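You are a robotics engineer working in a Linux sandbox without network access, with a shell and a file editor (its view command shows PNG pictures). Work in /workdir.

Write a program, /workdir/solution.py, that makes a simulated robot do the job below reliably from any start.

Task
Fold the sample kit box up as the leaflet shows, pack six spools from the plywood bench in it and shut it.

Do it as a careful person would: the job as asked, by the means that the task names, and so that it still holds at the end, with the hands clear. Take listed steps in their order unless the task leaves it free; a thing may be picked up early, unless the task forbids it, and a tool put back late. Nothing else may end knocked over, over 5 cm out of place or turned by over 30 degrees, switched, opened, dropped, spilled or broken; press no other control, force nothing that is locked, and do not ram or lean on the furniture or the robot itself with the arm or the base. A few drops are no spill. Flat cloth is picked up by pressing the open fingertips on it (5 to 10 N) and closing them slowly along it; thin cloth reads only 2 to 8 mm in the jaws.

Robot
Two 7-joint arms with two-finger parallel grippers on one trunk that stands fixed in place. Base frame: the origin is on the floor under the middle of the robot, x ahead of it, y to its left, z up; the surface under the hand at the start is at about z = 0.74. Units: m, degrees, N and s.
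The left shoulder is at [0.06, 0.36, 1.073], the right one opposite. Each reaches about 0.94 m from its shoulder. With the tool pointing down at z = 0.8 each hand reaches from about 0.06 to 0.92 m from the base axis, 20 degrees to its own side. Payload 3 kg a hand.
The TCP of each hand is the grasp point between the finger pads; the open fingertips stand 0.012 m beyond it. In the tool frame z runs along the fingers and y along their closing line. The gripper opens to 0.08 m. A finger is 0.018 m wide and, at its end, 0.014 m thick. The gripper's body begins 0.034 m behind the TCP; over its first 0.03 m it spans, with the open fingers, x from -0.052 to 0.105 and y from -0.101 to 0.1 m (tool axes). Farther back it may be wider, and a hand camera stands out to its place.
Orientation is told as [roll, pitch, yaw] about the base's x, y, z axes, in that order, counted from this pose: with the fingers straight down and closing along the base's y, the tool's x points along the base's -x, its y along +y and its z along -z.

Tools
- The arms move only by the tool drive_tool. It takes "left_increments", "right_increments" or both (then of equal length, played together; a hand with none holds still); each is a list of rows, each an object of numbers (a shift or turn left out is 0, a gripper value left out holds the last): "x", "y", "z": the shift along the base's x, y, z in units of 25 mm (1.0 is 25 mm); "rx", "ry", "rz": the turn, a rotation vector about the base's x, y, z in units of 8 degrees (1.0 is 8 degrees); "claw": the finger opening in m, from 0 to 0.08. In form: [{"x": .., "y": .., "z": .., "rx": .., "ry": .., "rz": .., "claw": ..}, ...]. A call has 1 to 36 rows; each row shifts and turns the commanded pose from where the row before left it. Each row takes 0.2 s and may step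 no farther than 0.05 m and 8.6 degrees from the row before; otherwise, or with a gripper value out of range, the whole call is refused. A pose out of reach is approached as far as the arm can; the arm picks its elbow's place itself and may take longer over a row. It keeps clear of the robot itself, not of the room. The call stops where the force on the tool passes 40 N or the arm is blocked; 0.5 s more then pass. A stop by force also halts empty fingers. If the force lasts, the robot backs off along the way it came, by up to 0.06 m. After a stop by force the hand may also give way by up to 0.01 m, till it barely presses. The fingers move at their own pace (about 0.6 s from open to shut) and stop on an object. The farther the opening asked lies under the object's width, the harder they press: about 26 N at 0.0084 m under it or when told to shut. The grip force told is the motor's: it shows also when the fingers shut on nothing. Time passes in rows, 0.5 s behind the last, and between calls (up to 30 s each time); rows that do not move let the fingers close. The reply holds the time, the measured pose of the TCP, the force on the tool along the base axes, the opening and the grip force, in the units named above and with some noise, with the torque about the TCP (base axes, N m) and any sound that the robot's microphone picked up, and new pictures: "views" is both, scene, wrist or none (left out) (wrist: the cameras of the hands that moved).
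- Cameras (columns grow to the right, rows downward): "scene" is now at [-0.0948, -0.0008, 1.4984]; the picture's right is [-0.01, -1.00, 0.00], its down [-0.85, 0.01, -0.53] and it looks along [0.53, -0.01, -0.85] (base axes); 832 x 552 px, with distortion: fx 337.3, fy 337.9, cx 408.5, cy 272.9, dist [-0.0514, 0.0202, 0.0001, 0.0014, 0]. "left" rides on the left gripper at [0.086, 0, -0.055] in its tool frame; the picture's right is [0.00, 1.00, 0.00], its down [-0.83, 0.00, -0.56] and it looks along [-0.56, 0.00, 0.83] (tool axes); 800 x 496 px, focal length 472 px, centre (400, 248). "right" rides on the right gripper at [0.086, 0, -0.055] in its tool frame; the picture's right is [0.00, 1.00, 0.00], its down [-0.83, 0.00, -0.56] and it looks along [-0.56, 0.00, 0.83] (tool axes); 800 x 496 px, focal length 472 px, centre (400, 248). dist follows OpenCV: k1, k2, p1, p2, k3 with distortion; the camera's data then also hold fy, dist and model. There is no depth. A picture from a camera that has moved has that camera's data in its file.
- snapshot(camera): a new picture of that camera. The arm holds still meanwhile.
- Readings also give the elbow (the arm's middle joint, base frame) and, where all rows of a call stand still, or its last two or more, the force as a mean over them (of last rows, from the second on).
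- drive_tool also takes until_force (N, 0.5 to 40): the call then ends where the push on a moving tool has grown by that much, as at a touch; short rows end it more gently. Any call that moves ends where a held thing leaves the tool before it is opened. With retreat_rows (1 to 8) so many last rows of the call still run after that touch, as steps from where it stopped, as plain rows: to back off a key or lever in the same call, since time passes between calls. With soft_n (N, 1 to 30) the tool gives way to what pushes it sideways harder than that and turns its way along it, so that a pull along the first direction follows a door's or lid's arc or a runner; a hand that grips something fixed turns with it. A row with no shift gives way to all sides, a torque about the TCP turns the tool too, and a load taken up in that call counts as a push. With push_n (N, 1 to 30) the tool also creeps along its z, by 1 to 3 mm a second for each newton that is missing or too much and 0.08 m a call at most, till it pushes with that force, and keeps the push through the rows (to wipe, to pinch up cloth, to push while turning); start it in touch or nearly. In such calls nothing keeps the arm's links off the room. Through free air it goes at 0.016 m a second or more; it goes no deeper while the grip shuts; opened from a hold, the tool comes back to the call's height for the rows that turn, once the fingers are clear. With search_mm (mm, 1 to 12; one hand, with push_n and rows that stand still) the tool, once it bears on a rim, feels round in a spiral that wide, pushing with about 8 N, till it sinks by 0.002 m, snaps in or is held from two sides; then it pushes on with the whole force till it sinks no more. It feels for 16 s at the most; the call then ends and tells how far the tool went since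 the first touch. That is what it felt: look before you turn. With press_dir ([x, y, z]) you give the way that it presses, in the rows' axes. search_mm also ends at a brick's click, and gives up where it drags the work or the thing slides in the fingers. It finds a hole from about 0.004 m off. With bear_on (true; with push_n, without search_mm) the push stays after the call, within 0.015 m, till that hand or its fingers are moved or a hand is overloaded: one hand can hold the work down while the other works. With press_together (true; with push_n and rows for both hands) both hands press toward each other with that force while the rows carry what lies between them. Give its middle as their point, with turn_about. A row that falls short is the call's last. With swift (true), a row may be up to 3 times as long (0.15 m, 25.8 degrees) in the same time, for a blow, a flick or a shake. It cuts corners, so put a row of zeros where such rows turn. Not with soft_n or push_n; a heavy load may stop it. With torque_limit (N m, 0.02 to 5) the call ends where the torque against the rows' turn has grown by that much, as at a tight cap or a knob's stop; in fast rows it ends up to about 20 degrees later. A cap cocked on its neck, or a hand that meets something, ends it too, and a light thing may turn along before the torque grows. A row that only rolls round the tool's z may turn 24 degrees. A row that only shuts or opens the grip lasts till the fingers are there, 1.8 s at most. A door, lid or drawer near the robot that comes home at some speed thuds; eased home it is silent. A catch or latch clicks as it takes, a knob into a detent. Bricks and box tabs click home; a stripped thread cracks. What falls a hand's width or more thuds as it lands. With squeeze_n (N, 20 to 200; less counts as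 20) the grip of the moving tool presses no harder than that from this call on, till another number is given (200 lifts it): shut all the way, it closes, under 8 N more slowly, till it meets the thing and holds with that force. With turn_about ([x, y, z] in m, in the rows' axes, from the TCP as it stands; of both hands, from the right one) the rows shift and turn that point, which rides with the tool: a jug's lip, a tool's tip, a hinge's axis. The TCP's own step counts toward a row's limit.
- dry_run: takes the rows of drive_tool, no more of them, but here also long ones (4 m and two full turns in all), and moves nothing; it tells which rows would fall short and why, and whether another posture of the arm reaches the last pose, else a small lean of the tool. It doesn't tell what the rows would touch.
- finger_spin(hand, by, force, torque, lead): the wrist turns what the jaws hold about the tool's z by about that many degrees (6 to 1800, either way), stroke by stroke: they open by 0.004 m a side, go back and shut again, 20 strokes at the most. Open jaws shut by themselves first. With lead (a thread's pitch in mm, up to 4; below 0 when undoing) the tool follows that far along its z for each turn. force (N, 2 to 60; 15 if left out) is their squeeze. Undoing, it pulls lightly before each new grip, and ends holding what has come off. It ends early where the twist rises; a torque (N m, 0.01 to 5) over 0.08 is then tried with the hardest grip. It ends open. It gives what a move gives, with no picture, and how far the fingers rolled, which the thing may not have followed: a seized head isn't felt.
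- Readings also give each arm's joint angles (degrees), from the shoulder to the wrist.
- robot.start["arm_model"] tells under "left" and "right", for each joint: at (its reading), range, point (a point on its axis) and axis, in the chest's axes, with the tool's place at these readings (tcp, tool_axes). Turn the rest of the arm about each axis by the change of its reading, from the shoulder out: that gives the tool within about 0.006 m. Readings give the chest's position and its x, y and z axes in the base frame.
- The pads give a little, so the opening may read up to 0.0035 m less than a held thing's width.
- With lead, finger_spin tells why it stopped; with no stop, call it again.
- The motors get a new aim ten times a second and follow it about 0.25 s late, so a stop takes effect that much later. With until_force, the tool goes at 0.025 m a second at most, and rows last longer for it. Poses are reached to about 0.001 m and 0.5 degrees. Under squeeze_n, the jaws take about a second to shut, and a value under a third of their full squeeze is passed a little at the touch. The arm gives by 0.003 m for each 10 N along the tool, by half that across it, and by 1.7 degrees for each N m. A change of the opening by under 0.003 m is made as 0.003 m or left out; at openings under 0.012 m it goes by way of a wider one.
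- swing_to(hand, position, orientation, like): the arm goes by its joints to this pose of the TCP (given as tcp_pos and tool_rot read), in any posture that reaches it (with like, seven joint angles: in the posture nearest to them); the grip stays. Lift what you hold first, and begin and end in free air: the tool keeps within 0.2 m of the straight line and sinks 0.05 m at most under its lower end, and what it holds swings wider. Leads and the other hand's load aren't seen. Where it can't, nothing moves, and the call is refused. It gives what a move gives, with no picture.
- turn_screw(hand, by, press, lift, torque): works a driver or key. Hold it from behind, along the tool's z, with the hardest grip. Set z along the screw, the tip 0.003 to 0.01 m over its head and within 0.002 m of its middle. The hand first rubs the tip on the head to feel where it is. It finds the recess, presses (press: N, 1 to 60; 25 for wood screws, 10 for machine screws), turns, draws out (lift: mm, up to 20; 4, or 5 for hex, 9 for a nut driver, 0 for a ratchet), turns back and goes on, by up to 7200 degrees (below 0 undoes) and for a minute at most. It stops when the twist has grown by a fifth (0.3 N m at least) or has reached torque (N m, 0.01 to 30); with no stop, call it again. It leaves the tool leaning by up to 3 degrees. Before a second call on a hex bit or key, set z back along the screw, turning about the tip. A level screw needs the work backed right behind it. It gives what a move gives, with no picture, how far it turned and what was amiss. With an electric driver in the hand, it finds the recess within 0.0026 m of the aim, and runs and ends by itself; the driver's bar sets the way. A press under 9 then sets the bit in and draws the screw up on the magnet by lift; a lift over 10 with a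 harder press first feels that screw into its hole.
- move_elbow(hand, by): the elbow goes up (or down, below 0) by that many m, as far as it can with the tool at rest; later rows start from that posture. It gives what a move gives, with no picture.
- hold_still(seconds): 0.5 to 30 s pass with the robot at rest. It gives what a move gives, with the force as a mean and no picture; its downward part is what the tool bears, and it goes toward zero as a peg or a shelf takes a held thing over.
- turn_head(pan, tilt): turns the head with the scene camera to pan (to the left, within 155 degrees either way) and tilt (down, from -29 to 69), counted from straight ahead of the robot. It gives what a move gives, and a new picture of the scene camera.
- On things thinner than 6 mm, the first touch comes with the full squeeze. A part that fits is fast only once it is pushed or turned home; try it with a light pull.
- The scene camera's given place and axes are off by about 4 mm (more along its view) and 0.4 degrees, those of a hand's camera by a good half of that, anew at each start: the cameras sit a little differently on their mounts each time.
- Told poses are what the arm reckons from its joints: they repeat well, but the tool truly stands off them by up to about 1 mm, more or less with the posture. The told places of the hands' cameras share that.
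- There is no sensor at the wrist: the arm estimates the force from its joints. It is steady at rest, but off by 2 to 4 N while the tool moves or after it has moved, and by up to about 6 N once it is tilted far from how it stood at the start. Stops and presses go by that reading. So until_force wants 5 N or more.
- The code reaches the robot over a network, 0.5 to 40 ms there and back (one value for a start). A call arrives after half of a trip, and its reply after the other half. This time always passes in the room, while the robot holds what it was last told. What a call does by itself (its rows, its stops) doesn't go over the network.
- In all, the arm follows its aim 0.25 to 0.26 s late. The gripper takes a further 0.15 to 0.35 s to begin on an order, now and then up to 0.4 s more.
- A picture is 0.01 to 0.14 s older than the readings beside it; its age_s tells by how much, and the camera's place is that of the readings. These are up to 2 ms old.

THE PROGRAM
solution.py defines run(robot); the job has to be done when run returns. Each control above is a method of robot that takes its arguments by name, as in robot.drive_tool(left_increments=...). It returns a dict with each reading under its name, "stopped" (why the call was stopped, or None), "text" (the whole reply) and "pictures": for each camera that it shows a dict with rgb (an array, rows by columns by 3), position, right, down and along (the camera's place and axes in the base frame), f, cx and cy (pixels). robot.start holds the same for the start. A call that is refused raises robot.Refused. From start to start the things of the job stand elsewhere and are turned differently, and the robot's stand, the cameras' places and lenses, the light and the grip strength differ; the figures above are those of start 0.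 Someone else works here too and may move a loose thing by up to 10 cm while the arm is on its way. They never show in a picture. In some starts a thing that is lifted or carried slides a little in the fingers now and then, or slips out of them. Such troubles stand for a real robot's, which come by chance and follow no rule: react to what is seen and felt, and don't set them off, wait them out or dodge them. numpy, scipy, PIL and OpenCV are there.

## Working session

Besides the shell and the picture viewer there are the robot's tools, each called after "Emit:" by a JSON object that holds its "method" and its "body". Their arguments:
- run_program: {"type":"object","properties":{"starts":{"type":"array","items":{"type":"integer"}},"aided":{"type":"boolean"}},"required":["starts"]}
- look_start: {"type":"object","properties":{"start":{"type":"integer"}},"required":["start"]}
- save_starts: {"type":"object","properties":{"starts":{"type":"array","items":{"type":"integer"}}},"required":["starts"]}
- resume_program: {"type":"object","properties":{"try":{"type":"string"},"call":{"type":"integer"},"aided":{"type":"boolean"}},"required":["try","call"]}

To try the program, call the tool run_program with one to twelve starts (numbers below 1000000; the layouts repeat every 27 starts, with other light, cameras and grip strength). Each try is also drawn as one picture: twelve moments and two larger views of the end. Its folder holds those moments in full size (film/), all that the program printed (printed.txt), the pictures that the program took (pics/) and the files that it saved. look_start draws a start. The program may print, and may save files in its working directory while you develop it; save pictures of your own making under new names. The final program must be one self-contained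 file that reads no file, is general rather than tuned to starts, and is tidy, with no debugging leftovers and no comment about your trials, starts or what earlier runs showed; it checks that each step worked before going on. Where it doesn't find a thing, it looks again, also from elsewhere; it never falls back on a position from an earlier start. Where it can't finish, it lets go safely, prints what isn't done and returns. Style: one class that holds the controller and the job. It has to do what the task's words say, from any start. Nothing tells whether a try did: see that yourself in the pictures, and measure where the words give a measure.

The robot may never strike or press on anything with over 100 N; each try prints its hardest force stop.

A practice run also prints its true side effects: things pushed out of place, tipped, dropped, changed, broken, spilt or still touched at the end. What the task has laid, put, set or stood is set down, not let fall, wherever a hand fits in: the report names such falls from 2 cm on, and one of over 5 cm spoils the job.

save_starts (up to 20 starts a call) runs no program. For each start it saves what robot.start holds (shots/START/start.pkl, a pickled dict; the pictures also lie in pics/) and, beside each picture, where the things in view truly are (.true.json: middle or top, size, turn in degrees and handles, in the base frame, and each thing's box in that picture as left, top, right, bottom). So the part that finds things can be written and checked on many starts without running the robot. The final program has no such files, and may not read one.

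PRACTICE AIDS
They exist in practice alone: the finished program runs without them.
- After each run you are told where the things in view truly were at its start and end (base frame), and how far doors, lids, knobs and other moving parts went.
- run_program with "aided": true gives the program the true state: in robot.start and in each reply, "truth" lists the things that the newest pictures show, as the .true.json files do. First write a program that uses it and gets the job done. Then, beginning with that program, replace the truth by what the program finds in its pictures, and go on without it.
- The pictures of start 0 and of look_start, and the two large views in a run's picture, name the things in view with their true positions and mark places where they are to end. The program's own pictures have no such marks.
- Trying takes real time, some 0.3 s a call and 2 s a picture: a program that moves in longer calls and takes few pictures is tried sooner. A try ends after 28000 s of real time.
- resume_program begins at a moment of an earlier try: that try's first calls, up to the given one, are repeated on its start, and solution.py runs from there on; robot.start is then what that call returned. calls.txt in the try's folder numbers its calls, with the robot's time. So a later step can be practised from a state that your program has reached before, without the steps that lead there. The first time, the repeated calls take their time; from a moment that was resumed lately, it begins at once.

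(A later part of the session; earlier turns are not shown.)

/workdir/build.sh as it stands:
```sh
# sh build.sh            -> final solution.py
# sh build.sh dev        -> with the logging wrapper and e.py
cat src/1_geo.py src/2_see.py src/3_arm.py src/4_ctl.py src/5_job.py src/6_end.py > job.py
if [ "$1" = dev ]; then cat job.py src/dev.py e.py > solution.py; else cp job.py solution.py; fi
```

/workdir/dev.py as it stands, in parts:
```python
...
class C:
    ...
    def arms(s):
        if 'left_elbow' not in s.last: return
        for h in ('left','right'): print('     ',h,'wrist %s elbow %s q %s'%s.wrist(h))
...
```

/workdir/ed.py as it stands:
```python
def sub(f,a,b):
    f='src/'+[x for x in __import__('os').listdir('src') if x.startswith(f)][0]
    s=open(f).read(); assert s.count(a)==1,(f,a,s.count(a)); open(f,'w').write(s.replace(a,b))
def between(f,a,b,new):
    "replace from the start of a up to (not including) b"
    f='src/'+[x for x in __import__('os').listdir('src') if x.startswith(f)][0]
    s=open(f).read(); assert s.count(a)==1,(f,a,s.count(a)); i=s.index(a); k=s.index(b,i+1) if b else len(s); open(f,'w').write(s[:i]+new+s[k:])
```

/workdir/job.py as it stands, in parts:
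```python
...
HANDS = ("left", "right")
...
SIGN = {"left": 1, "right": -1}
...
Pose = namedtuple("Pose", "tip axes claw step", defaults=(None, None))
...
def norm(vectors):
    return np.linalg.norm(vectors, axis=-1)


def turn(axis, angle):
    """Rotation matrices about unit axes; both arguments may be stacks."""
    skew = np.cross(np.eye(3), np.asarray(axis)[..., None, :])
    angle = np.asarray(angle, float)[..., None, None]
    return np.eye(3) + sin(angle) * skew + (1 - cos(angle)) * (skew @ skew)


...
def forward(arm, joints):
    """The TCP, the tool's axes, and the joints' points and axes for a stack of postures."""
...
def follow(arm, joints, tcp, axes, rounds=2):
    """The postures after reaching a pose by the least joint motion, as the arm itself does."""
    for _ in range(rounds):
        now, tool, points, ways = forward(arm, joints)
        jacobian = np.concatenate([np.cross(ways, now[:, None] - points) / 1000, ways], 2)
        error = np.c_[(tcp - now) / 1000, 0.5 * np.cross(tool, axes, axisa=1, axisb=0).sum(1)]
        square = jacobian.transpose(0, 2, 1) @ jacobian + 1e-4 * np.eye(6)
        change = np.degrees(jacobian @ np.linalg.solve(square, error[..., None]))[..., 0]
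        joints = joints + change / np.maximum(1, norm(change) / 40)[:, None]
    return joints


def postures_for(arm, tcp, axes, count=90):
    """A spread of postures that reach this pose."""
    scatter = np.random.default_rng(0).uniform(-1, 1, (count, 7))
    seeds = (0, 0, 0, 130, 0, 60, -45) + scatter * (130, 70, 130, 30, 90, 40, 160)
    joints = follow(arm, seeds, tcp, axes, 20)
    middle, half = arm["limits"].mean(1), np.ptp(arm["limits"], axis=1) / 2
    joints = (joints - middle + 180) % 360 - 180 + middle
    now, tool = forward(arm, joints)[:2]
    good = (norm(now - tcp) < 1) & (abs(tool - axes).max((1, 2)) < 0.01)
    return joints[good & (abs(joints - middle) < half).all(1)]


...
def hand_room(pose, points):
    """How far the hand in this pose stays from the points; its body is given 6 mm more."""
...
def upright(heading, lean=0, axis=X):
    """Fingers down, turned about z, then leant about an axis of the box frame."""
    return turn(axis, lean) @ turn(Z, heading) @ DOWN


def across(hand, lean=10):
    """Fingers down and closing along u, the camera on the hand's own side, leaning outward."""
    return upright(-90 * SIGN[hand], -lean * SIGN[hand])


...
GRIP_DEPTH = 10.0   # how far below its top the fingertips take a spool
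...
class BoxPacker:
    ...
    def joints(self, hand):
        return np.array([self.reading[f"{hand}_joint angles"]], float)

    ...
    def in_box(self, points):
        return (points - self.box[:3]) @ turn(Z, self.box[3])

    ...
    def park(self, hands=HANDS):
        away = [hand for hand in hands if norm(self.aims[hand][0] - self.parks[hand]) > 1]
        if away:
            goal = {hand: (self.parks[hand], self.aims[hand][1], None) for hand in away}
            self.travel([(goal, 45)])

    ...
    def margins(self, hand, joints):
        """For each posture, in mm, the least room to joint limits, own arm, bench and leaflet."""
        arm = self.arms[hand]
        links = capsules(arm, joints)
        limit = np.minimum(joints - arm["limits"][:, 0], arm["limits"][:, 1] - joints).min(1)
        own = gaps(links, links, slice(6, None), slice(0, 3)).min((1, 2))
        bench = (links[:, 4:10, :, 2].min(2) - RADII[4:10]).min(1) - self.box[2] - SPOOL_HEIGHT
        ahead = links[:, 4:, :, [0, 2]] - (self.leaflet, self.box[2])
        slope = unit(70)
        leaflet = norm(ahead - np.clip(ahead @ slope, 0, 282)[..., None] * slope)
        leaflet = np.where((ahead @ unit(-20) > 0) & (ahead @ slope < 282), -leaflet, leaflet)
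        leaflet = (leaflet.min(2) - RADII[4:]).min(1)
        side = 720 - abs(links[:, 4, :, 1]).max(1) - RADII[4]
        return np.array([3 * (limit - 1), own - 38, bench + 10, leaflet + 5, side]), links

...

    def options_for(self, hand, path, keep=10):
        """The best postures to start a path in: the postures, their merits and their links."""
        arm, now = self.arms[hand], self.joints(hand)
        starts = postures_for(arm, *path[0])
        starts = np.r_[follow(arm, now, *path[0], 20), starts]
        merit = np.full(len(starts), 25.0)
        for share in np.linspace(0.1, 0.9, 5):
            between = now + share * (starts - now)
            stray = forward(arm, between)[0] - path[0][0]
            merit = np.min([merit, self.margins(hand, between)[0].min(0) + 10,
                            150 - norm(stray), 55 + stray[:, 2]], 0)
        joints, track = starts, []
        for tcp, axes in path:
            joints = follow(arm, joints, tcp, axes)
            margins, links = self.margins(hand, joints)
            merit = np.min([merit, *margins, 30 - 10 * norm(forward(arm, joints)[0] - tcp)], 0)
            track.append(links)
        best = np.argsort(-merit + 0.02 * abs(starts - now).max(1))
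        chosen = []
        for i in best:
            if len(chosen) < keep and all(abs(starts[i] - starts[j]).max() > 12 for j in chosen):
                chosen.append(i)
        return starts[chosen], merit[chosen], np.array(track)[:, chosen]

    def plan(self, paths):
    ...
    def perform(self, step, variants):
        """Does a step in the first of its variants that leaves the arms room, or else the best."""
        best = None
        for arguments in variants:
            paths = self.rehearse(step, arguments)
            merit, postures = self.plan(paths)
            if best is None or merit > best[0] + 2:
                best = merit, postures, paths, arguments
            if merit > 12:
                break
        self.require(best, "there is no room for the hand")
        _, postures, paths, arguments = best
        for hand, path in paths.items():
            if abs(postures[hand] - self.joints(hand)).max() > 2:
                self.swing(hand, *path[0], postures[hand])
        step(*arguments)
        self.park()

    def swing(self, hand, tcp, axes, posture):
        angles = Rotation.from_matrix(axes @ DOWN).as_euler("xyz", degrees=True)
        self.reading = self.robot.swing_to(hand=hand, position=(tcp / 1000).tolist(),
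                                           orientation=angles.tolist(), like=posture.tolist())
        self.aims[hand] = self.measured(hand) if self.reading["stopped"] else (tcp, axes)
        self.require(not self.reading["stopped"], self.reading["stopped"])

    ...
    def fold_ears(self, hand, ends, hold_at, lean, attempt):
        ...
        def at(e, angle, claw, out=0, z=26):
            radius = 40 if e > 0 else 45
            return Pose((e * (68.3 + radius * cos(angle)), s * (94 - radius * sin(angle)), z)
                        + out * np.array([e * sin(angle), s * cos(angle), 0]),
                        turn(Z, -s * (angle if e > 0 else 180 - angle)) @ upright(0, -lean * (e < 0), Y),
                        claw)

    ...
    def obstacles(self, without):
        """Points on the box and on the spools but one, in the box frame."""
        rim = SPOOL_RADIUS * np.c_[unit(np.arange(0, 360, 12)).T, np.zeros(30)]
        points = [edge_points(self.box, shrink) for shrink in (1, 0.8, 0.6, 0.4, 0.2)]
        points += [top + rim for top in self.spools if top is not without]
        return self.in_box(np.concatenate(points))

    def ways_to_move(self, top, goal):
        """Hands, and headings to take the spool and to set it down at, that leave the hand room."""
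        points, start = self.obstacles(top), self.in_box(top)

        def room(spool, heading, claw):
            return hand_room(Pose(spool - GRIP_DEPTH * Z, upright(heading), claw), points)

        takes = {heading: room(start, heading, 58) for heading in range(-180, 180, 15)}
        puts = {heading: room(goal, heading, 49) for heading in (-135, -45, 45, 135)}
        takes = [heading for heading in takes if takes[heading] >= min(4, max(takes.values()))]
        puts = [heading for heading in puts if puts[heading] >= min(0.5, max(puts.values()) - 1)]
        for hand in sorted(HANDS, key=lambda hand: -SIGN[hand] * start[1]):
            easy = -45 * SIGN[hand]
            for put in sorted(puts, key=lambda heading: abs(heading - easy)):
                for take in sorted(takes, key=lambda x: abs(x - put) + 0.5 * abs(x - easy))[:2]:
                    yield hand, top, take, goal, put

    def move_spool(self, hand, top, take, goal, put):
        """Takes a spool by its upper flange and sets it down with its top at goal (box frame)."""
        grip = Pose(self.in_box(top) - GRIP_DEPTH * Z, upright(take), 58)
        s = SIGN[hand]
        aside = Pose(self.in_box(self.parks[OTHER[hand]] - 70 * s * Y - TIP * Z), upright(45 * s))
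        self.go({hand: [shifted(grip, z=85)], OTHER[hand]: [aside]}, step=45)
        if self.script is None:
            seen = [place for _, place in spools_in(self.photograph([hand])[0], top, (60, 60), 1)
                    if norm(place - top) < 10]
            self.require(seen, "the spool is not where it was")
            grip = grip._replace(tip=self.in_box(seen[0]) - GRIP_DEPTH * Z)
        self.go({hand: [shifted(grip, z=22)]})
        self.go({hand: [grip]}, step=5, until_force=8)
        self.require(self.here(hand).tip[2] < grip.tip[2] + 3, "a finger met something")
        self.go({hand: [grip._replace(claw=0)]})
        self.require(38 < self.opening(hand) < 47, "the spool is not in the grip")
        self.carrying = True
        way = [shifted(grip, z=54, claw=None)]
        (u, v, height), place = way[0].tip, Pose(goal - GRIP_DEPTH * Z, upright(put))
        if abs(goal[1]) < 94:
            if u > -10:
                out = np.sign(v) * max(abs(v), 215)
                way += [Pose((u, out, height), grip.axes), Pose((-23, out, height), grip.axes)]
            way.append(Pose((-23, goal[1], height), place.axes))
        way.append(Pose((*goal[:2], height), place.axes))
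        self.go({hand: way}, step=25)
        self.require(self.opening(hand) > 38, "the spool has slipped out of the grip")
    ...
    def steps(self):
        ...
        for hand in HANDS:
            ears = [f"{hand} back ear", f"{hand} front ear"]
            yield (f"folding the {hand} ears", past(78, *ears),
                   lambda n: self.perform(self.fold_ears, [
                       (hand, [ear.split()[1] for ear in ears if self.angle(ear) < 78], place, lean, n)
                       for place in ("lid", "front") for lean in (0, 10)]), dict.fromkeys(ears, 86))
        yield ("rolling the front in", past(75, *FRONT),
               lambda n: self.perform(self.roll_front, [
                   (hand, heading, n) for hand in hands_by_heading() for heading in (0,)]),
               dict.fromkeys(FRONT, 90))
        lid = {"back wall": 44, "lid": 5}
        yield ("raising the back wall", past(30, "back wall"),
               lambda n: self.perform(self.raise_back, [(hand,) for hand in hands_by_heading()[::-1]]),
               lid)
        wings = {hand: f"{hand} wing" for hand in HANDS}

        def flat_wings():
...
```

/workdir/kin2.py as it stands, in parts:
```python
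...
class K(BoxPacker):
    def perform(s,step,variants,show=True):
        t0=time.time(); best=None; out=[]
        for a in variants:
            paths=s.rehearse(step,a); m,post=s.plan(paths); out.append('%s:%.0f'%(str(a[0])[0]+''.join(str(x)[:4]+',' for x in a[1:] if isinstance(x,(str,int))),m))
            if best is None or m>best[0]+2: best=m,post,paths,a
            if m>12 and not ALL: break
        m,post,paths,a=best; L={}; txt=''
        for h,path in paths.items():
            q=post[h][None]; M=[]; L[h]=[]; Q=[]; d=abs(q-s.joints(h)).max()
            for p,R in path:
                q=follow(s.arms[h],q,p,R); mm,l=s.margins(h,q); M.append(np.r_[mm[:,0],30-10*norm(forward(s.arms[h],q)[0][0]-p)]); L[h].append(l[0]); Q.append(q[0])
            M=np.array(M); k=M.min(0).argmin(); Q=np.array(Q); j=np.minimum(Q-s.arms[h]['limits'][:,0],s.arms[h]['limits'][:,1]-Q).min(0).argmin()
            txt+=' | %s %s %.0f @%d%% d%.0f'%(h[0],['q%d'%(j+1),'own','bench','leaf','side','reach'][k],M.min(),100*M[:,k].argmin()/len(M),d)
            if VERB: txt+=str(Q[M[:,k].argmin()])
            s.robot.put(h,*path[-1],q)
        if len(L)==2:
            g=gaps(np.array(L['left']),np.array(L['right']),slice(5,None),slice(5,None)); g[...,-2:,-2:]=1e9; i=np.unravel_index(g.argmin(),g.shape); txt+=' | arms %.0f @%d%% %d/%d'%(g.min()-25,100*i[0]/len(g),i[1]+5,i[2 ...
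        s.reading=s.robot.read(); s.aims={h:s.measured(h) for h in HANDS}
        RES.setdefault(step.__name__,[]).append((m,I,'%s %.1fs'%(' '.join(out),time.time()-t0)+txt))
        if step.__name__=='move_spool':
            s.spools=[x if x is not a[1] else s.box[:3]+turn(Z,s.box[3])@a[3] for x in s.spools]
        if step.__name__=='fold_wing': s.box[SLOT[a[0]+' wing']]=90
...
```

View /workdir/tmp/a.png

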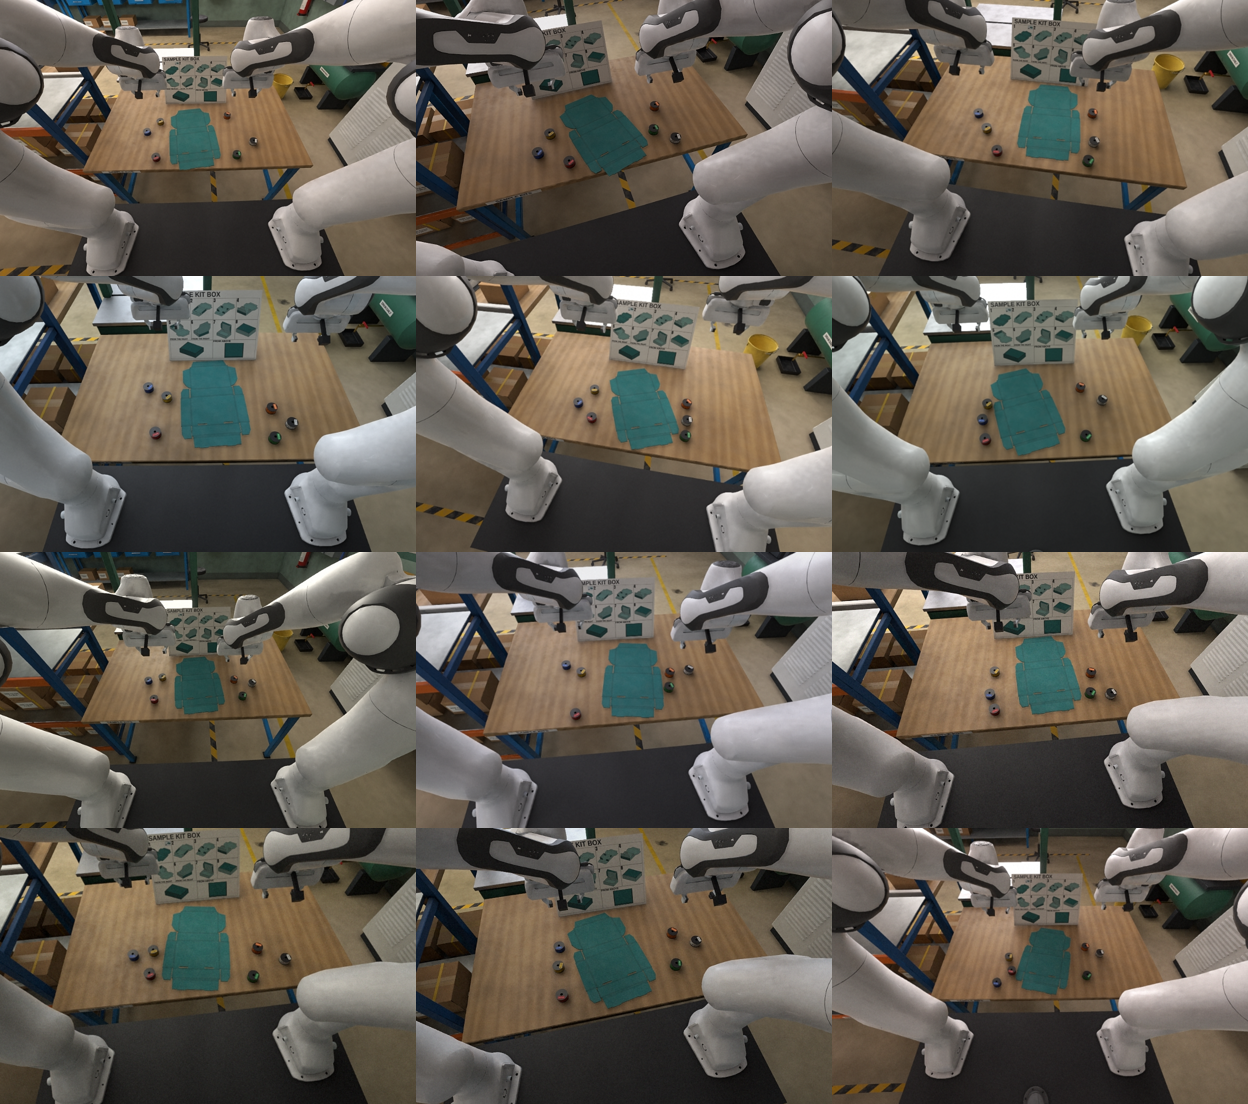

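```bash
cd /workdir && python3 - <<'E'
from ed import *
sub('3','np.cross(tool, axes, axisa=1, axisb=0).sum(1)]','np.cross(tool, axes, axisa=-2, axisb=-2).sum(1)]')
sub('4','side = 720 -','side = 750 -')
between('4','    def options_for(self','        joints, track = starts','''    def swing_merit(self, hand, start, end):
        """How much room a swing by the joints leaves, for stacks of postures at the park."""
        merits = []
        for share in (0.15, 0.35, 0.5, 0.65, 0.85):
            between = start + share * (end - start)
            stray = forward(self.arms[hand], between)[0] - self.parks[hand]
            merits += [self.margins(hand, between)[0].min(0) + 15, 150 - norm(stray), 55 + stray[:, 2]]
        return np.min(merits, 0)

    def swings_to(self, hand, postures):
        """The merits of swinging to postures at once and in two halves, and the halfway postures."""
        arm, now = self.arms[hand], self.joints(hand)
        halfway = (now + postures) / 2
        halfway = follow(arm, halfway, self.parks[hand], forward(arm, halfway)[1], 6)
        return (self.swing_merit(hand, now, postures),
                np.minimum(self.swing_merit(hand, now, halfway),
                           self.swing_merit(hand, halfway, postures)), halfway)

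    def options_for(self, hand, path, keep=10):
        """The best postures to start a path in: the postures, their merits and their links."""
        arm, now = self.arms[hand], self.joints(hand)
        starts = np.r_[follow(arm, now, *path[0], 20), postures_for(arm, *path[0])]
        merit = np.minimum(np.maximum(*self.swings_to(hand, starts)[:2]), 25)
''')
sub('4','''            if abs(postures[hand] - self.joints(hand)).max() > 2:
                self.swing(hand, *path[0], postures[hand])
''','''            if abs(postures[hand] - self.joints(hand)).max() > 2:
                at_once, in_halves, halfway = self.swings_to(hand, postures[hand][None])
                if at_once[0] < min(20, in_halves[0]):
                    self.swing(hand, self.parks[hand], forward(self.arms[hand], halfway)[1][0],
                               halfway[0])
                self.swing(hand, *path[0], postures[hand])
''')
E
sh build.sh dev; export OMP_NUM_THREADS=1 && (python3 kin2.py 0 1 2 3 4 5 6 > tmp/ka.txt 2>&1 & python3 kin2.py 7 8 9 10 11 12 13 > tmp/kb.txt 2>&1; wait); cat tmp/ka.txt tmp/kb.txt | grep -v "^    [1][0-9] "| sed -E 's/^(.{50}).*( [0-9.]+s \|.*)$/\1...\2/' | cut -c1-200
```

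```text
== fold_side 14 [15. 15. 15. 15. 15. 15. 15. 15. 15. 15. 15. 15. 15. 15.]
== face_box 112 [25. 25. 25. 25. 25. 25. 25. 25. 25. 25. 25. 25. 25. 25.]
== fold_ears 14 [16. 18. 21. 25. 25. 25. 25. 25. 25. 25. 25. 25. 25. 25.]
== roll_front 7 [-8. -3. 17. 18. 18. 18. 18.]
    -8 #0 r0,0,:-8 l0,0,:-9 1.5s | l reach 30 @85% d75 | r reach 3 @38% d73 | arms -5 @77% 7/10
    -3 #2 r0,0,:-3 l0,0,:-8 1.3s | l reach 30 @15% d91 | r q4 -3 @15% d17 | arms -0 @76% 7/10
== raise_back 7 [25. 25. 25. 25. 25. 25. 25.]
== fold_wing 14 [16. 16. 20. 25. 25. 25. 25. 25. 25. 25. 25. 25. 25. 25.]
== fold_flap 7 [13. 16. 25. 25. 25. 25. 25.]
== move_spool 42 [-6. -5.  2. 10. 12. 12. 15. 16. 17. 18. 21. 21. 22. 24.]
    -6 #4 r45,45,:-6 r30,45,:-5 r-45,-45,:-6 r-30,... 4.8s | l reach 30 @16% d33 | r own -6 @16% d112 | arms 49 @0% 5/5
    -5 #5 l-45,-45,:-7 l-60,-45,:-5 l-135,-135,:-5... 5.7s | l own -5 @37% d45 | r reach 30 @2% d39 | arms 92 @77% 6/7
     2 #6 l-90,-135,:2 l-90,45,:2 r-90,45,:-81 r-9... 1.8s | l own 2 @42% d97 | r reach 30 @13% d81 | arms 181 @64% 6/6
== shut_lid 7 [12. 12. 12. 12. 12. 12. 12.]
== fold_side 14 [15. 15. 15. 15. 15. 15. 15. 15. 15. 15. 15. 15. 15. 15.]
== face_box 112 [17. 22. 25. 25. 25. 25. 25. 25. 25. 25. 25. 25. 25. 25.]
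== fold_ears 14 [ 3. 23. 25. 25. 25. 25. 25. 25. 25. 25. 25. 25. 25. 25.]
     3 #11 rlid,0,0,:-16 rlid,10,0,:3 rfron,0,0,:-... 4.1s | l reach 29 @3% d20 | r q4 3 @54% d69 | arms 40 @30% 9/10
== roll_front 7 [ 6.  7.  7. 13. 18. 18. 18.]
     6 #7 r0,0,:6 l0,0,:-2 1.5s | l reach 30 @16% d105 | r reach 29 @37% d10 | arms 6 @77% 7/10
     7 #11 r0,0,:-25 l0,0,:7 1.6s | l reach 29 @40% d14 | r reach 30 @98% d108 | arms 7 @77% 10/7
     7 #9 r0,0,:7 l0,0,:6 0.9s | l reach 30 @16% d60 | r q4 7 @42% d61 | arms 14 @65% 6/6
== raise_back 7 [25. 25. 25. 25. 25. 25. 25.]
== fold_wing 14 [ 6. 16. 20. 24. 25. 25. 25. 25. 25. 25. 25. 25. 25. 25.]
     6 #12 l0,:6 0.4s | l reach 30 @2% d102 | r q7 6 @31% d112 | arms 73 @59% 10/9
== fold_flap 7 [ 2.  6. 25. 25. 25. 25. 25.]
     2 #9 rleft,:2 0.5s | l reach 30 @82% d138 | r side 2 @0% d126 | arms 37 @64% 11/9
     6 #12 rleft,:6 0.5s | l leaf 19 @81% d102 | r q7 6 @23% d128 | arms 37 @65% 11/9
== move_spool 42 [-6.  8. 13. 13. 13. 14. 15. 19. 20. 25. 25. 25. 25. 25.]
    -6 #11 r45,45,:-6 r30,45,:-6 r-45,-45,:-7 r-30... 4.7s | l reach 30 @97% d39 | r own -6 @18% d151 | arms 88 @0% 6/5
     8 #9 r-45,-45,:6 r-30,-45,:7 r135,135,:8 r120... 3.8s | l reach 30 @15% d35 | r own 8 @15% d96 | arms 23 @0% 6/5
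== shut_lid 7 [12. 12. 12. 12. 12. 12. 13.]
```

```bash
cd /workdir && python3 - <<'E'
from ed import *
sub('4','def options_for(self, hand, path, keep=10):','def options_for(self, hand, path, keep=18):')
sub('4','''        best = np.argsort(-merit + 0.02 * abs(starts - now).max(1))
        chosen = []
        for i in best:
            if len(chosen) < keep and all(abs(starts[i] - starts[j]).max() > 12 for j in chosen):
                chosen.append(i)
        return starts[chosen], merit[chosen], np.array(track)[:, chosen]''','''        chosen = []
        for i in np.argsort(-merit + 0.02 * abs(starts - now).max(1)):
            if (len(chosen) < keep and merit[i] > min(merit.max() - 10, 0)
                    and all(abs(starts[i] - starts[j]).max() > 14 for j in chosen)):
                chosen.append(i)
        return starts[chosen], merit[chosen], np.array(track, np.float32)[:, chosen]''')
sub('3','def postures_for(arm, tcp, axes, count=90):','def postures_for(arm, tcp, axes, count=160):')
sub('6','for heading in (0,)]),','for heading in (0, 20, -20)]),')
between('6','    def ways_to_move(self','        s = SIGN[hand]\n        aside','''    def ways_to_move(self, top, goal):
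        """Hands, and how to hold them to take a spool and to set it down, that leave them room."""
        points, start = self.obstacles(top), self.in_box(top)

        def roomy(spool, headings, lean, claw, enough):
            rooms = {heading: hand_room(Pose(spool - GRIP_DEPTH * Z, pitched(heading, lean), claw),
                                        points) for heading in headings}
            return [heading for heading in rooms
                    if rooms[heading] >= min(enough, max(rooms.values()) - 1)]

        for hand in sorted(HANDS, key=lambda hand: -SIGN[hand] * start[1]):
            easy = -45 * SIGN[hand]
            for lean in (0, 14):
                takes = roomy(start, range(-180, 180, 15), lean, 58, 4)
                puts = roomy(goal, (-135, -45, 45, 135), lean, 49, 0.5)
                for put in sorted(puts, key=lambda heading: abs(heading - easy))[:3]:
                    take = min(takes, key=lambda heading: abs(heading - put) + 0.5 * abs(heading - easy))
                    yield hand, top, goal, take, put, lean

    def move_spool(self, hand, top, goal, take, put, lean):
        """Takes a spool by its upper flange and sets it down with its top at goal (box frame)."""
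        grip = Pose(self.in_box(top) - GRIP_DEPTH * Z, pitched(take, lean), 58)
''')
sub('6','Pose(goal - GRIP_DEPTH * Z, upright(put))','Pose(goal - GRIP_DEPTH * Z, pitched(put, lean))')
sub('3','def across(hand','''def pitched(heading, lean):
    """Fingers down, leant about their closing line so that the camera rises, then turned about z."""
    return turn(Z, heading) @ upright(0, lean, Y)


def across(hand''')
sub('5','''turn(Z, -s * (angle if e > 0 else 180 - angle)) @ upright(0, -lean * (e < 0), Y),
                        claw)''','''pitched(-s * angle, 0) if e > 0 else pitched(s * (angle - 180), -lean), claw)''')
E
sed -i 's/s.spools=\[x if x is not a\[1\] else s.box\[:3\]+turn(Z,s.box\[3\])@a\[3\]/s.spools=[x if x is not a[1] else s.box[:3]+turn(Z,s.box[3])@a[2]/' kin2.py
cat > kk.sh <<'E'
export OMP_NUM_THREADS=1; (python3 kin2.py 0 1 2 3 4 5 6 > tmp/ka.txt 2>&1 & python3 kin2.py 7 8 9 10 11 12 13 > tmp/kb.txt 2>&1; wait); cat tmp/ka.txt tmp/kb.txt | grep -v "^    [1][0-9] "| sed -E 's/^(.{70}).*( [0-9.]+s \|.*)$/\1...\2/; s/(\[.{24}).*\]/\1/' | cut -c1-200
E
sh build.sh dev; time sh kk.sh
```

```text
== fold_side 14 [15. 15. 15. 15. 15. 15. 
== face_box 112 [25. 25. 25. 25. 25. 25. 
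== fold_ears 14 [17. 25. 25. 25. 25. 25. 
== roll_front 7 [12. 18. 18. 18. 18. 18. 
== raise_back 7 [25. 25. 25. 25. 25. 25. 
== fold_wing 14 [16. 17. 20. 25. 25. 25. 
== fold_flap 7 [13. 18. 25. 25. 25. 25. 
== move_spool 42 [ 2. 12. 12. 15. 16. 17. 
     2 #6 l-90,-135,0,:2 l-90,45,0,:2 l60,-135,14,:-53 r-90,45,0,:-81 ... 5.2s | l own 2 @42% d103 | r reach 30 @13% d81 | arms 181 @64% 6/6
== shut_lid 7 [12. 12. 12. 12. 12. 12. 
== fold_side 14 [15. 15. 15. 15. 15. 15. 
== face_box 112 [25. 25. 25. 25. 25. 25. 
== fold_ears 14 [ 4. 20. 23. 25. 25. 25. 
     4 #11 rlid,0,0,:-8 rlid,10,0,:4 rfron,0,0,:-45 rfron,10,0,:-35 4.8s | l reach 29 @3% d44 | r q4 4 @54% d61 | arms 40 @30% 9/10
== roll_front 7 [18. 18. 18. 18. 18. 18. 
== raise_back 7 [12. 25. 25. 25. 25. 25. 
== fold_wing 14 [ 9. 16. 21. 25. 25. 25. 
     9 #12 l0,:9 0.7s | l reach 30 @2% d113 | r reach 30 @2% d102 | arms 73 @59% 10/9
== fold_flap 7 [ 9. 10. 21. 25. 25. 25. 
     9 #12 rleft,:9 0.9s | l side 11 @0% d103 | r q3 9 @23% d111 | arms 37 @65% 11/9
== move_spool 42 [13. 15. 16. 18. 20. 20. 
== shut_lid 7 [12. 12. 12. 12. 12. 12. 
real	2m27.757s
user	4m47.375s
sys	0m1.846s
```

Emit:
{"method": "run_program", "body": {"starts": [0,1,3,6], "aided": true}}

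```text
start 0: the program ran to its end; ended at 480 s after 277 calls; force stops 3, the hardest at 40 N; side effects: none; picture: runs/045_start0/film.png
truly, at the start (base frame, m): sample kit box middle [0.395, -0.022, 0.741], turned -84.0 degrees; spool middle [0.489, 0.175, 0.752], turned -54.0 degrees; sample kit box inside top [0.397, -0.022, 0.743], turned -84.0 degrees; spool middle [0.514, -0.206, 0.752], turned 40.0 degrees; spool middle [0.347, -0.218, 0.752], turned -11.0 degrees; spool middle [0.319, 0.225, 0.752], turned -96.0 degrees; spool middle [0.241, 0.185, 0.752], turned -72.0 degrees; spool middle [0.353, -0.297, 0.752], turned 38.0 degrees; sample kit box left lid wing middle [0.568, 0.102, 0.741], turned to 0.0 degrees (shut 90.0, open 0.0); sample kit box left back ear middle [0.476, 0.102, 0.741], turned to 0.0 degrees (shut 90.0, open 0.0); sample kit box right lid wing middle [0.589, -0.109, 0.741], turned to 0.0 degrees (shut 90.0, open 0.0); sample kit box right back ear middle [0.499, -0.128, 0.741], turned to 0.0 degrees (shut 90.0, open 0.0); sample kit box left side middle [0.383, 0.093, 0.741], turned to 0.0 degrees (shut 90.0, open 0.0); sample kit box lid middle [0.576, -0.004, 0.741], turned to 0.0 degrees (shut 90.0, open 0.0); sample kit box back wall middle [0.488, -0.013, 0.741], turned to -0.0 degrees (shut 90.0, open 0.0); sample kit box right side middle [0.407, -0.137, 0.741], turned to 0.0 degrees (shut 90.0, open 0.0)
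truly, at the end (base frame, m): sample kit box middle [0.405, -0.019, 0.741], turned -83.0 degrees; spool middle [0.489, 0.175, 0.752], turned -54.0 degrees; sample kit box inside top [0.406, -0.018, 0.743], turned -83.0 degrees; spool middle [0.514, -0.206, 0.752], turned 40.0 degrees; spool middle [0.347, -0.218, 0.752], turned -11.0 degrees; spool middle [0.319, 0.225, 0.752], turned -96.0 degrees; spool middle [0.241, 0.185, 0.752], turned -72.0 degrees; spool middle [0.353, -0.297, 0.752], turned 38.0 degrees; sample kit box right side middle [0.416, -0.113, 0.763], turned to 88.3 degrees (shut 90.0, open 0.0); sample kit box left back ear middle [0.467, 0.06, 0.764], turned to 83.5 degrees (shut 90.0, open 0.0); sample kit box left side middle [0.393, 0.076, 0.763], turned to 87.9 degrees (shut 90.0, open 0.0); sample kit box right back ear middle [0.482, -0.08, 0.764], turned to 85.4 degrees (shut 90.0, open 0.0); sample kit box left lid wing middle [0.575, 0.108, 0.742], turned to 0.3 degrees (shut 90.0, open 0.0); sample kit box right front ear middle [0.343, -0.094, 0.764], turned to 86.4 degrees (shut 90.0, open 0.0); sample kit box right lid wing middle [0.6, -0.102, 0.742], turned to 0.4 degrees (shut 90.0, open 0.0); sample kit box left front ear middle [0.327, 0.041, 0.764], turned to 86.5 degrees (shut 90.0, open 0.0)
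truly, parts that move: sample kit box left lid wing turns from 90 (shut) to 0 (open) degrees: 0 at the start, 0 to 0.4 on the way, 0.3 at the end; sample kit box left back ear turns from 90 (shut) to 0 (open) degrees: 0 at the start, -31.4 to 149.2 on the way, 83.5 at the end; sample kit box right lid wing turns from 90 (shut) to 0 (open) degrees: 0 at the start, 0 to 0.5 on the way, 0.4 at the end; sample kit box right back ear turns from 90 (shut) to 0 (open) degrees: 0 at the start, -34.9 to 148.5 on the way, 85.4 at the end; sample kit box left side turns from 90 (shut) to 0 (open) degrees: 0 at the start, 0 to 147.3 on the way, 87.9 at the end; sample kit box lid turns from 90 (shut) to 0 (open) degrees: 0 at the start, -0.6 to 0.6 on the way, -0.5 at the end; sample kit box back wall turns from 90 (shut) to 0 (open) degrees: -0 at the start, -0.7 to 0.5 on the way, 0.4 at the end; sample kit box right side turns from 90 (shut) to 0 (open) degrees: 0 at the start, 0 to 148.1 on the way, 88.3 at the end
folding the left side: give rows for one hand, or as many for the one as for the other
folding the left side: give rows for one hand, or as many for the one as for the other
Not done: rolling the front in, and all that follows it.
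end call 275 t480 cpu32

start 1: the program ran to its end; ended at 438 s after 257 calls; force stops 1, the hardest at 40 N; side effects: none; picture: runs/045_start1/film.png
truly, at the start (base frame, m): sample kit box middle [0.498, 0.046, 0.741], turned -83.0 degrees; spool middle [0.398, 0.243, 0.752], turned -67.0 degrees; sample kit box inside top [0.499, 0.047, 0.743], turned -83.0 degrees; spool middle [0.402, -0.183, 0.752], turned 2.0 degrees; spool middle [0.659, 0.255, 0.752], turned -61.0 degrees; spool middle [0.699, -0.166, 0.752], turned 63.0 degrees; spool middle [0.486, -0.29, 0.752], turned -14.0 degrees; spool middle [0.577, 0.323, 0.752], turned -65.0 degrees; sample kit box left back ear middle [0.576, 0.172, 0.741], turned to 0.0 degrees (shut 90.0, open 0.0); sample kit box left side middle [0.484, 0.161, 0.741], turned to 0.0 degrees (shut 90.0, open 0.0); sample kit box left lid wing middle [0.668, 0.173, 0.741], turned to 0.0 degrees (shut 90.0, open 0.0); sample kit box right side middle [0.511, -0.069, 0.741], turned to 0.0 degrees (shut 90.0, open 0.0); sample kit box back wall middle [0.59, 0.057, 0.741], turned to -0.0 degrees (shut 90.0, open 0.0); sample kit box left front ear middle [0.389, 0.15, 0.741], turned to -0.0 degrees (shut 90.0, open 0.0); sample kit box right front ear middle [0.416, -0.08, 0.741], turned to -0.0 degrees (shut 90.0, open 0.0); sample kit box lid middle [0.678, 0.068, 0.741], turned to -0.0 degrees (shut 90.0, open 0.0)
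truly, at the end (base frame, m): sample kit box middle [0.509, 0.049, 0.741], turned -83.0 degrees; spool middle [0.398, 0.243, 0.752], turned -67.0 degrees; sample kit box inside top [0.511, 0.049, 0.743], turned -83.0 degrees; spool middle [0.402, -0.183, 0.752], turned 2.0 degrees; spool middle [0.659, 0.255, 0.752], turned -61.0 degrees; spool middle [0.699, -0.166, 0.752], turned 63.0 degrees; spool middle [0.486, -0.29, 0.752], turned -14.0 degrees; spool middle [0.577, 0.323, 0.752], turned -65.0 degrees; sample kit box right side middle [0.521, -0.045, 0.763], turned to 87.7 degrees (shut 90.0, open 0.0); sample kit box left side middle [0.497, 0.143, 0.763], turned to 88.2 degrees (shut 90.0, open 0.0); sample kit box left back ear middle [0.573, 0.128, 0.764], turned to 78.8 degrees (shut 90.0, open 0.0); sample kit box right front ear middle [0.449, -0.027, 0.764], turned to 86.4 degrees (shut 90.0, open 0.0); sample kit box right back ear middle [0.588, -0.012, 0.764], turned to 85.9 degrees (shut 90.0, open 0.0); sample kit box left front ear middle [0.431, 0.107, 0.764], turned to 86.3 degrees (shut 90.0, open 0.0); sample kit box inner wall middle [0.433, 0.039, 0.788], turned to 65.7 degrees (shut 90.0, open 0.0); sample kit box left lid wing middle [0.679, 0.177, 0.742], turned to 0.4 degrees (shut 90.0, open 0.0)
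truly, parts that move: sample kit box left back ear turns from 90 (shut) to 0 (open) degrees: 0 at the start, -16.2 to 149 on the way, 78.8 at the end; sample kit box left side turns from 90 (shut) to 0 (open) degrees: 0 at the start, 0 to 148.1 on the way, 88.2 at the end; sample kit box left lid wing turns from 90 (shut) to 0 (open) degrees: 0 at the start, 0 to 0.4 on the way, 0.4 at the end; sample kit box right side turns from 90 (shut) to 0 (open) degrees: 0 at the start, 0 to 147 on the way, 87.7 at the end; sample kit box back wall turns from 90 (shut) to 0 (open) degrees: -0 at the start, -0.9 to 0.4 on the way, 0.3 at the end; sample kit box left front ear turns from 90 (shut) to 0 (open) degrees: -0 at the start, -34.8 to 149.6 on the way, 86.3 at the end; sample kit box right front ear turns from 90 (shut) to 0 (open) degrees: -0 at the start, -29.8 to 149.9 on the way, 86.4 at the end; sample kit box lid turns from 90 (shut) to 0 (open) degrees: -0 at the start, -0.2 to 0.7 on the way, -0.2 at the end
folding the left side: give rows for one hand, or as many for the one as for the other
Not done: rolling the front in, and all that follows it.
end call 256 t438 cpu30

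start 3: the program ran to its end; ended at 913 s after 522 calls; force stops 5, the hardest at 40 N; side effects: kit spool was dropped, not set down; spool was let fall 6 cm into its place; picture: runs/045_start3/film.png
truly, at the start (base frame, m): sample kit box middle [0.493, 0.03, 0.741], turned -88.0 degrees; spool middle [0.438, 0.31, 0.752], turned -47.0 degrees; sample kit box inside top [0.495, 0.03, 0.743], turned -88.0 degrees; spool middle [0.433, -0.166, 0.752], turned 22.0 degrees; spool middle [0.597, -0.162, 0.752], turned 8.0 degrees; spool middle [0.33, 0.235, 0.752], turned -87.0 degrees; spool middle [0.337, -0.141, 0.752], turned -29.0 degrees; spool middle [0.519, 0.374, 0.752], turned -91.0 degrees; sample kit box right side middle [0.496, -0.086, 0.741], turned to 0.0 degrees (shut 90.0, open 0.0); sample kit box right back ear middle [0.589, -0.083, 0.741], turned to 0.0 degrees (shut 90.0, open 0.0); sample kit box right front ear middle [0.401, -0.088, 0.741], turned to -0.0 degrees (shut 90.0, open 0.0); sample kit box right lid wing middle [0.68, -0.071, 0.741], turned to 0.0 degrees (shut 90.0, open 0.0); sample kit box back wall middle [0.587, 0.032, 0.741], turned to -0.0 degrees (shut 90.0, open 0.0); sample kit box front wall middle [0.4, 0.027, 0.741], turned to -0.0 degrees (shut 90.0, open 0.0); sample kit box wall top middle [0.375, 0.026, 0.741], turned to -0.0 degrees (shut 90.0, open 0.0); sample kit box lid middle [0.674, 0.034, 0.741], turned to 0.0 degrees (shut 90.0, open 0.0)
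truly, at the end (base frame, m): sample kit box middle [0.44, 0.013, 0.741], turned -68.0 degrees; spool middle [0.438, -0.043, 0.755], turned 22.0 degrees; sample kit box inside top [0.442, 0.014, 0.743], turned -68.0 degrees; spool middle [0.483, -0.025, 0.755], turned 2.0 degrees; spool middle [0.399, 0.053, 0.755], turned -87.0 degrees; spool middle [0.419, 0.005, 0.755], turned -29.0 degrees; spool middle [0.445, 0.07, 0.755], turned -48.0 degrees; spool middle [0.308, 0.313, 0.752], turned -80.0 degrees; sample kit box left lid wing middle [0.533, 0.147, 0.834], turned to 86.2 degrees (shut 90.0, open 0.0); sample kit box lid flap middle [0.611, 0.081, 0.888], turned to 61.6 degrees (shut 90.0, open 0.0); sample kit box left back ear middle [0.479, 0.104, 0.764], turned to 85.9 degrees (shut 90.0, open 0.0); sample kit box right side middle [0.475, -0.075, 0.763], turned to 88.3 degrees (shut 90.0, open 0.0); sample kit box lid middle [0.576, 0.067, 0.822], turned to 4.5 degrees (shut 90.0, open 0.0); sample kit box left side middle [0.405, 0.101, 0.763], turned to 88.4 degrees (shut 90.0, open 0.0); sample kit box right lid wing middle [0.601, -0.023, 0.834], turned to 80.5 degrees (shut 90.0, open 0.0); sample kit box right back ear middle [0.531, -0.027, 0.764], turned to 86.2 degrees (shut 90.0, open 0.0)
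truly, parts that move: sample kit box right side turns from 90 (shut) to 0 (open) degrees: 0 at the start, 0 to 145.9 on the way, 88.3 at the end; sample kit box right back ear turns from 90 (shut) to 0 (open) degrees: 0 at the start, -12.4 to 149 on the way, 86.2 at the end; sample kit box right front ear turns from 90 (shut) to 0 (open) degrees: -0 at the start, -27.6 to 149.8 on the way, 89.5 at the end; sample kit box right lid wing turns from 90 (shut) to 0 (open) degrees: 0 at the start, 0 to 138.4 on the way, 80.5 at the end; sample kit box back wall turns from 90 (shut) to 0 (open) degrees: -0 at the start, -1.1 to 90.6 on the way, 44.3 at the end; sample kit box front wall turns from 90 (shut) to 0 (open) degrees: -0 at the start, -0 to 91.4 on the way, 89.5 at the end; sample kit box wall top turns from 90 (shut) to 0 (open) degrees: -0 at the start, -0 to 97.7 on the way, 75.3 at the end; sample kit box lid turns from 90 (shut) to 0 (open) degrees: 0 at the start, -0.3 to 11 on the way, 4.5 at the end
folding the right side: give rows for one hand, or as many for the one as for the other
rolling the front in: give rows for one hand, or as many for the one as for the other
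While backing off: stopped in row 1 (right hand): the force on the tool passed its limit at 40 N 
rolling the front in: give rows for one hand, or as many for the one as for the other
folding a wing of the lid: give rows for one hand, or as many for the one as for the other
packing spool 2: stopped in row 4 (right hand): the held thing left the tool; the commanded pose is now the measured one
packing spool 6: stopped in row 5 (left hand): the held thing left the tool; the commanded pose is now the measured one
packing spool 6: a pose was out of reach
While backing off: a pose was out of reach
While backing off: a pose was out of reach
While backing off: a pose was out of reach
packing spool 6: stopped in row 6 (right hand): the held thing left the tool; the commanded pose is now the measured one
packing spool 6: a pose was out of reach
While backing off: a pose was out of reach
While backing off: a pose was out of reach
While backing off: a pose was out of reach
While looking: it found no way there; nothing moved
While looking: it found no way there; nothing moved
While looking: it found no way there; nothing moved
Not done: packing spool 6, and all that follows it.
end call 515 t913 cpu79

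start 6: the program ran to its end; ended at 535 s after 300 calls; force stops 6, the hardest at 40 N; side effects: none; picture: runs/045_start6/film.png
truly, at the start (base frame, m): sample kit box middle [0.375, 0.012, 0.741], turned -75.0 degrees; spool middle [0.268, 0.187, 0.752], turned -70.0 degrees; sample kit box inside top [0.376, 0.012, 0.743], turned -75.0 degrees; spool middle [0.361, 0.208, 0.752], turned -94.0 degrees; spool middle [0.519, -0.243, 0.752], turned 64.0 degrees; spool middle [0.441, -0.331, 0.752], turned 44.0 degrees; spool middle [0.443, 0.193, 0.752], turned -44.0 degrees; spool middle [0.265, -0.224, 0.752], turned -49.0 degrees; sample kit box left lid wing middle [0.525, 0.161, 0.741], turned to 0.0 degrees (shut 90.0, open 0.0); sample kit box lid flap middle [0.631, 0.08, 0.741], turned to 0.0 degrees (shut 90.0, open 0.0); sample kit box right back ear middle [0.494, -0.076, 0.741], turned to 0.0 degrees (shut 90.0, open 0.0); sample kit box lid middle [0.55, 0.058, 0.741], turned to 0.0 degrees (shut 90.0, open 0.0); sample kit box right lid wing middle [0.58, -0.043, 0.741], turned to 0.0 degrees (shut 90.0, open 0.0); box leaflet middle [0.789, -0.03, 0.873], turned -90.0 degrees; sample kit box left back ear middle [0.435, 0.147, 0.741], turned to 0.0 degrees (shut 90.0, open 0.0); sample kit box right side middle [0.405, -0.1, 0.741], turned to 0.0 degrees (shut 90.0, open 0.0)
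truly, at the end (base frame, m): sample kit box middle [0.381, 0.035, 0.741], turned -74.0 degrees; spool middle [0.268, 0.187, 0.752], turned -70.0 degrees; sample kit box inside top [0.382, 0.036, 0.743], turned -74.0 degrees; spool middle [0.361, 0.208, 0.752], turned -94.0 degrees; spool middle [0.519, -0.243, 0.752], turned 64.0 degrees; spool middle [0.441, -0.331, 0.752], turned 44.0 degrees; spool middle [0.443, 0.193, 0.752], turned -44.0 degrees; spool middle [0.265, -0.224, 0.752], turned -49.0 degrees; sample kit box left lid wing middle [0.528, 0.188, 0.742], turned to 0.5 degrees (shut 90.0, open 0.0); sample kit box left back ear middle [0.429, 0.123, 0.764], turned to 84.0 degrees (shut 90.0, open 0.0); sample kit box right side middle [0.407, -0.056, 0.763], turned to 88.4 degrees (shut 90.0, open 0.0); sample kit box left side middle [0.355, 0.126, 0.763], turned to 87.8 degrees (shut 90.0, open 0.0); sample kit box right back ear middle [0.468, -0.013, 0.764], turned to 85.0 degrees (shut 90.0, open 0.0); sample kit box right front ear middle [0.332, -0.049, 0.764], turned to 86.5 degrees (shut 90.0, open 0.0); sample kit box lid middle [0.555, 0.085, 0.742], turned to -0.5 degrees (shut 90.0, open 0.0); sample kit box back wall middle [0.47, 0.061, 0.742], turned to 0.3 degrees (shut 90.0, open 0.0)
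truly, parts that move: sample kit box left lid wing turns from 90 (shut) to 0 (open) degrees: 0 at the start, 0 to 0.5 on the way, 0.5 at the end; sample kit box lid flap turns from 90 (shut) to 0 (open) degrees: 0 at the start, 0 to 0.1 on the way, 0.1 at the end; sample kit box right back ear turns from 90 (shut) to 0 (open) degrees: 0 at the start, -35.8 to 147.9 on the way, 85 at the end; sample kit box lid turns from 90 (shut) to 0 (open) degrees: 0 at the start, -0.5 to 1 on the way, -0.5 at the end; sample kit box right lid wing turns from 90 (shut) to 0 (open) degrees: 0 at the start, 0 to 0.5 on the way, 0.4 at the end; sample kit box left back ear turns from 90 (shut) to 0 (open) degrees: 0 at the start, -30.3 to 149.2 on the way, 84 at the end; sample kit box right side turns from 90 (shut) to 0 (open) degrees: 0 at the start, 0 to 148.4 on the way, 88.4 at the end; sample kit box left side turns from 90 (shut) to 0 (open) degrees: 0 at the start, 0 to 147.1 on the way, 87.8 at the end
folding the right side: give rows for one hand, or as many for the one as for the other
folding the right side: give rows for one hand, or as many for the one as for the other
folding the right side: give rows for one hand, or as many for the one as for the other
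rolling the front in: stopped in row 13 (right hand): the force on the tool passed its limit at 40 N 
Not done: rolling the front in, and all that follows it.
end call 297 t535 cpu35
```

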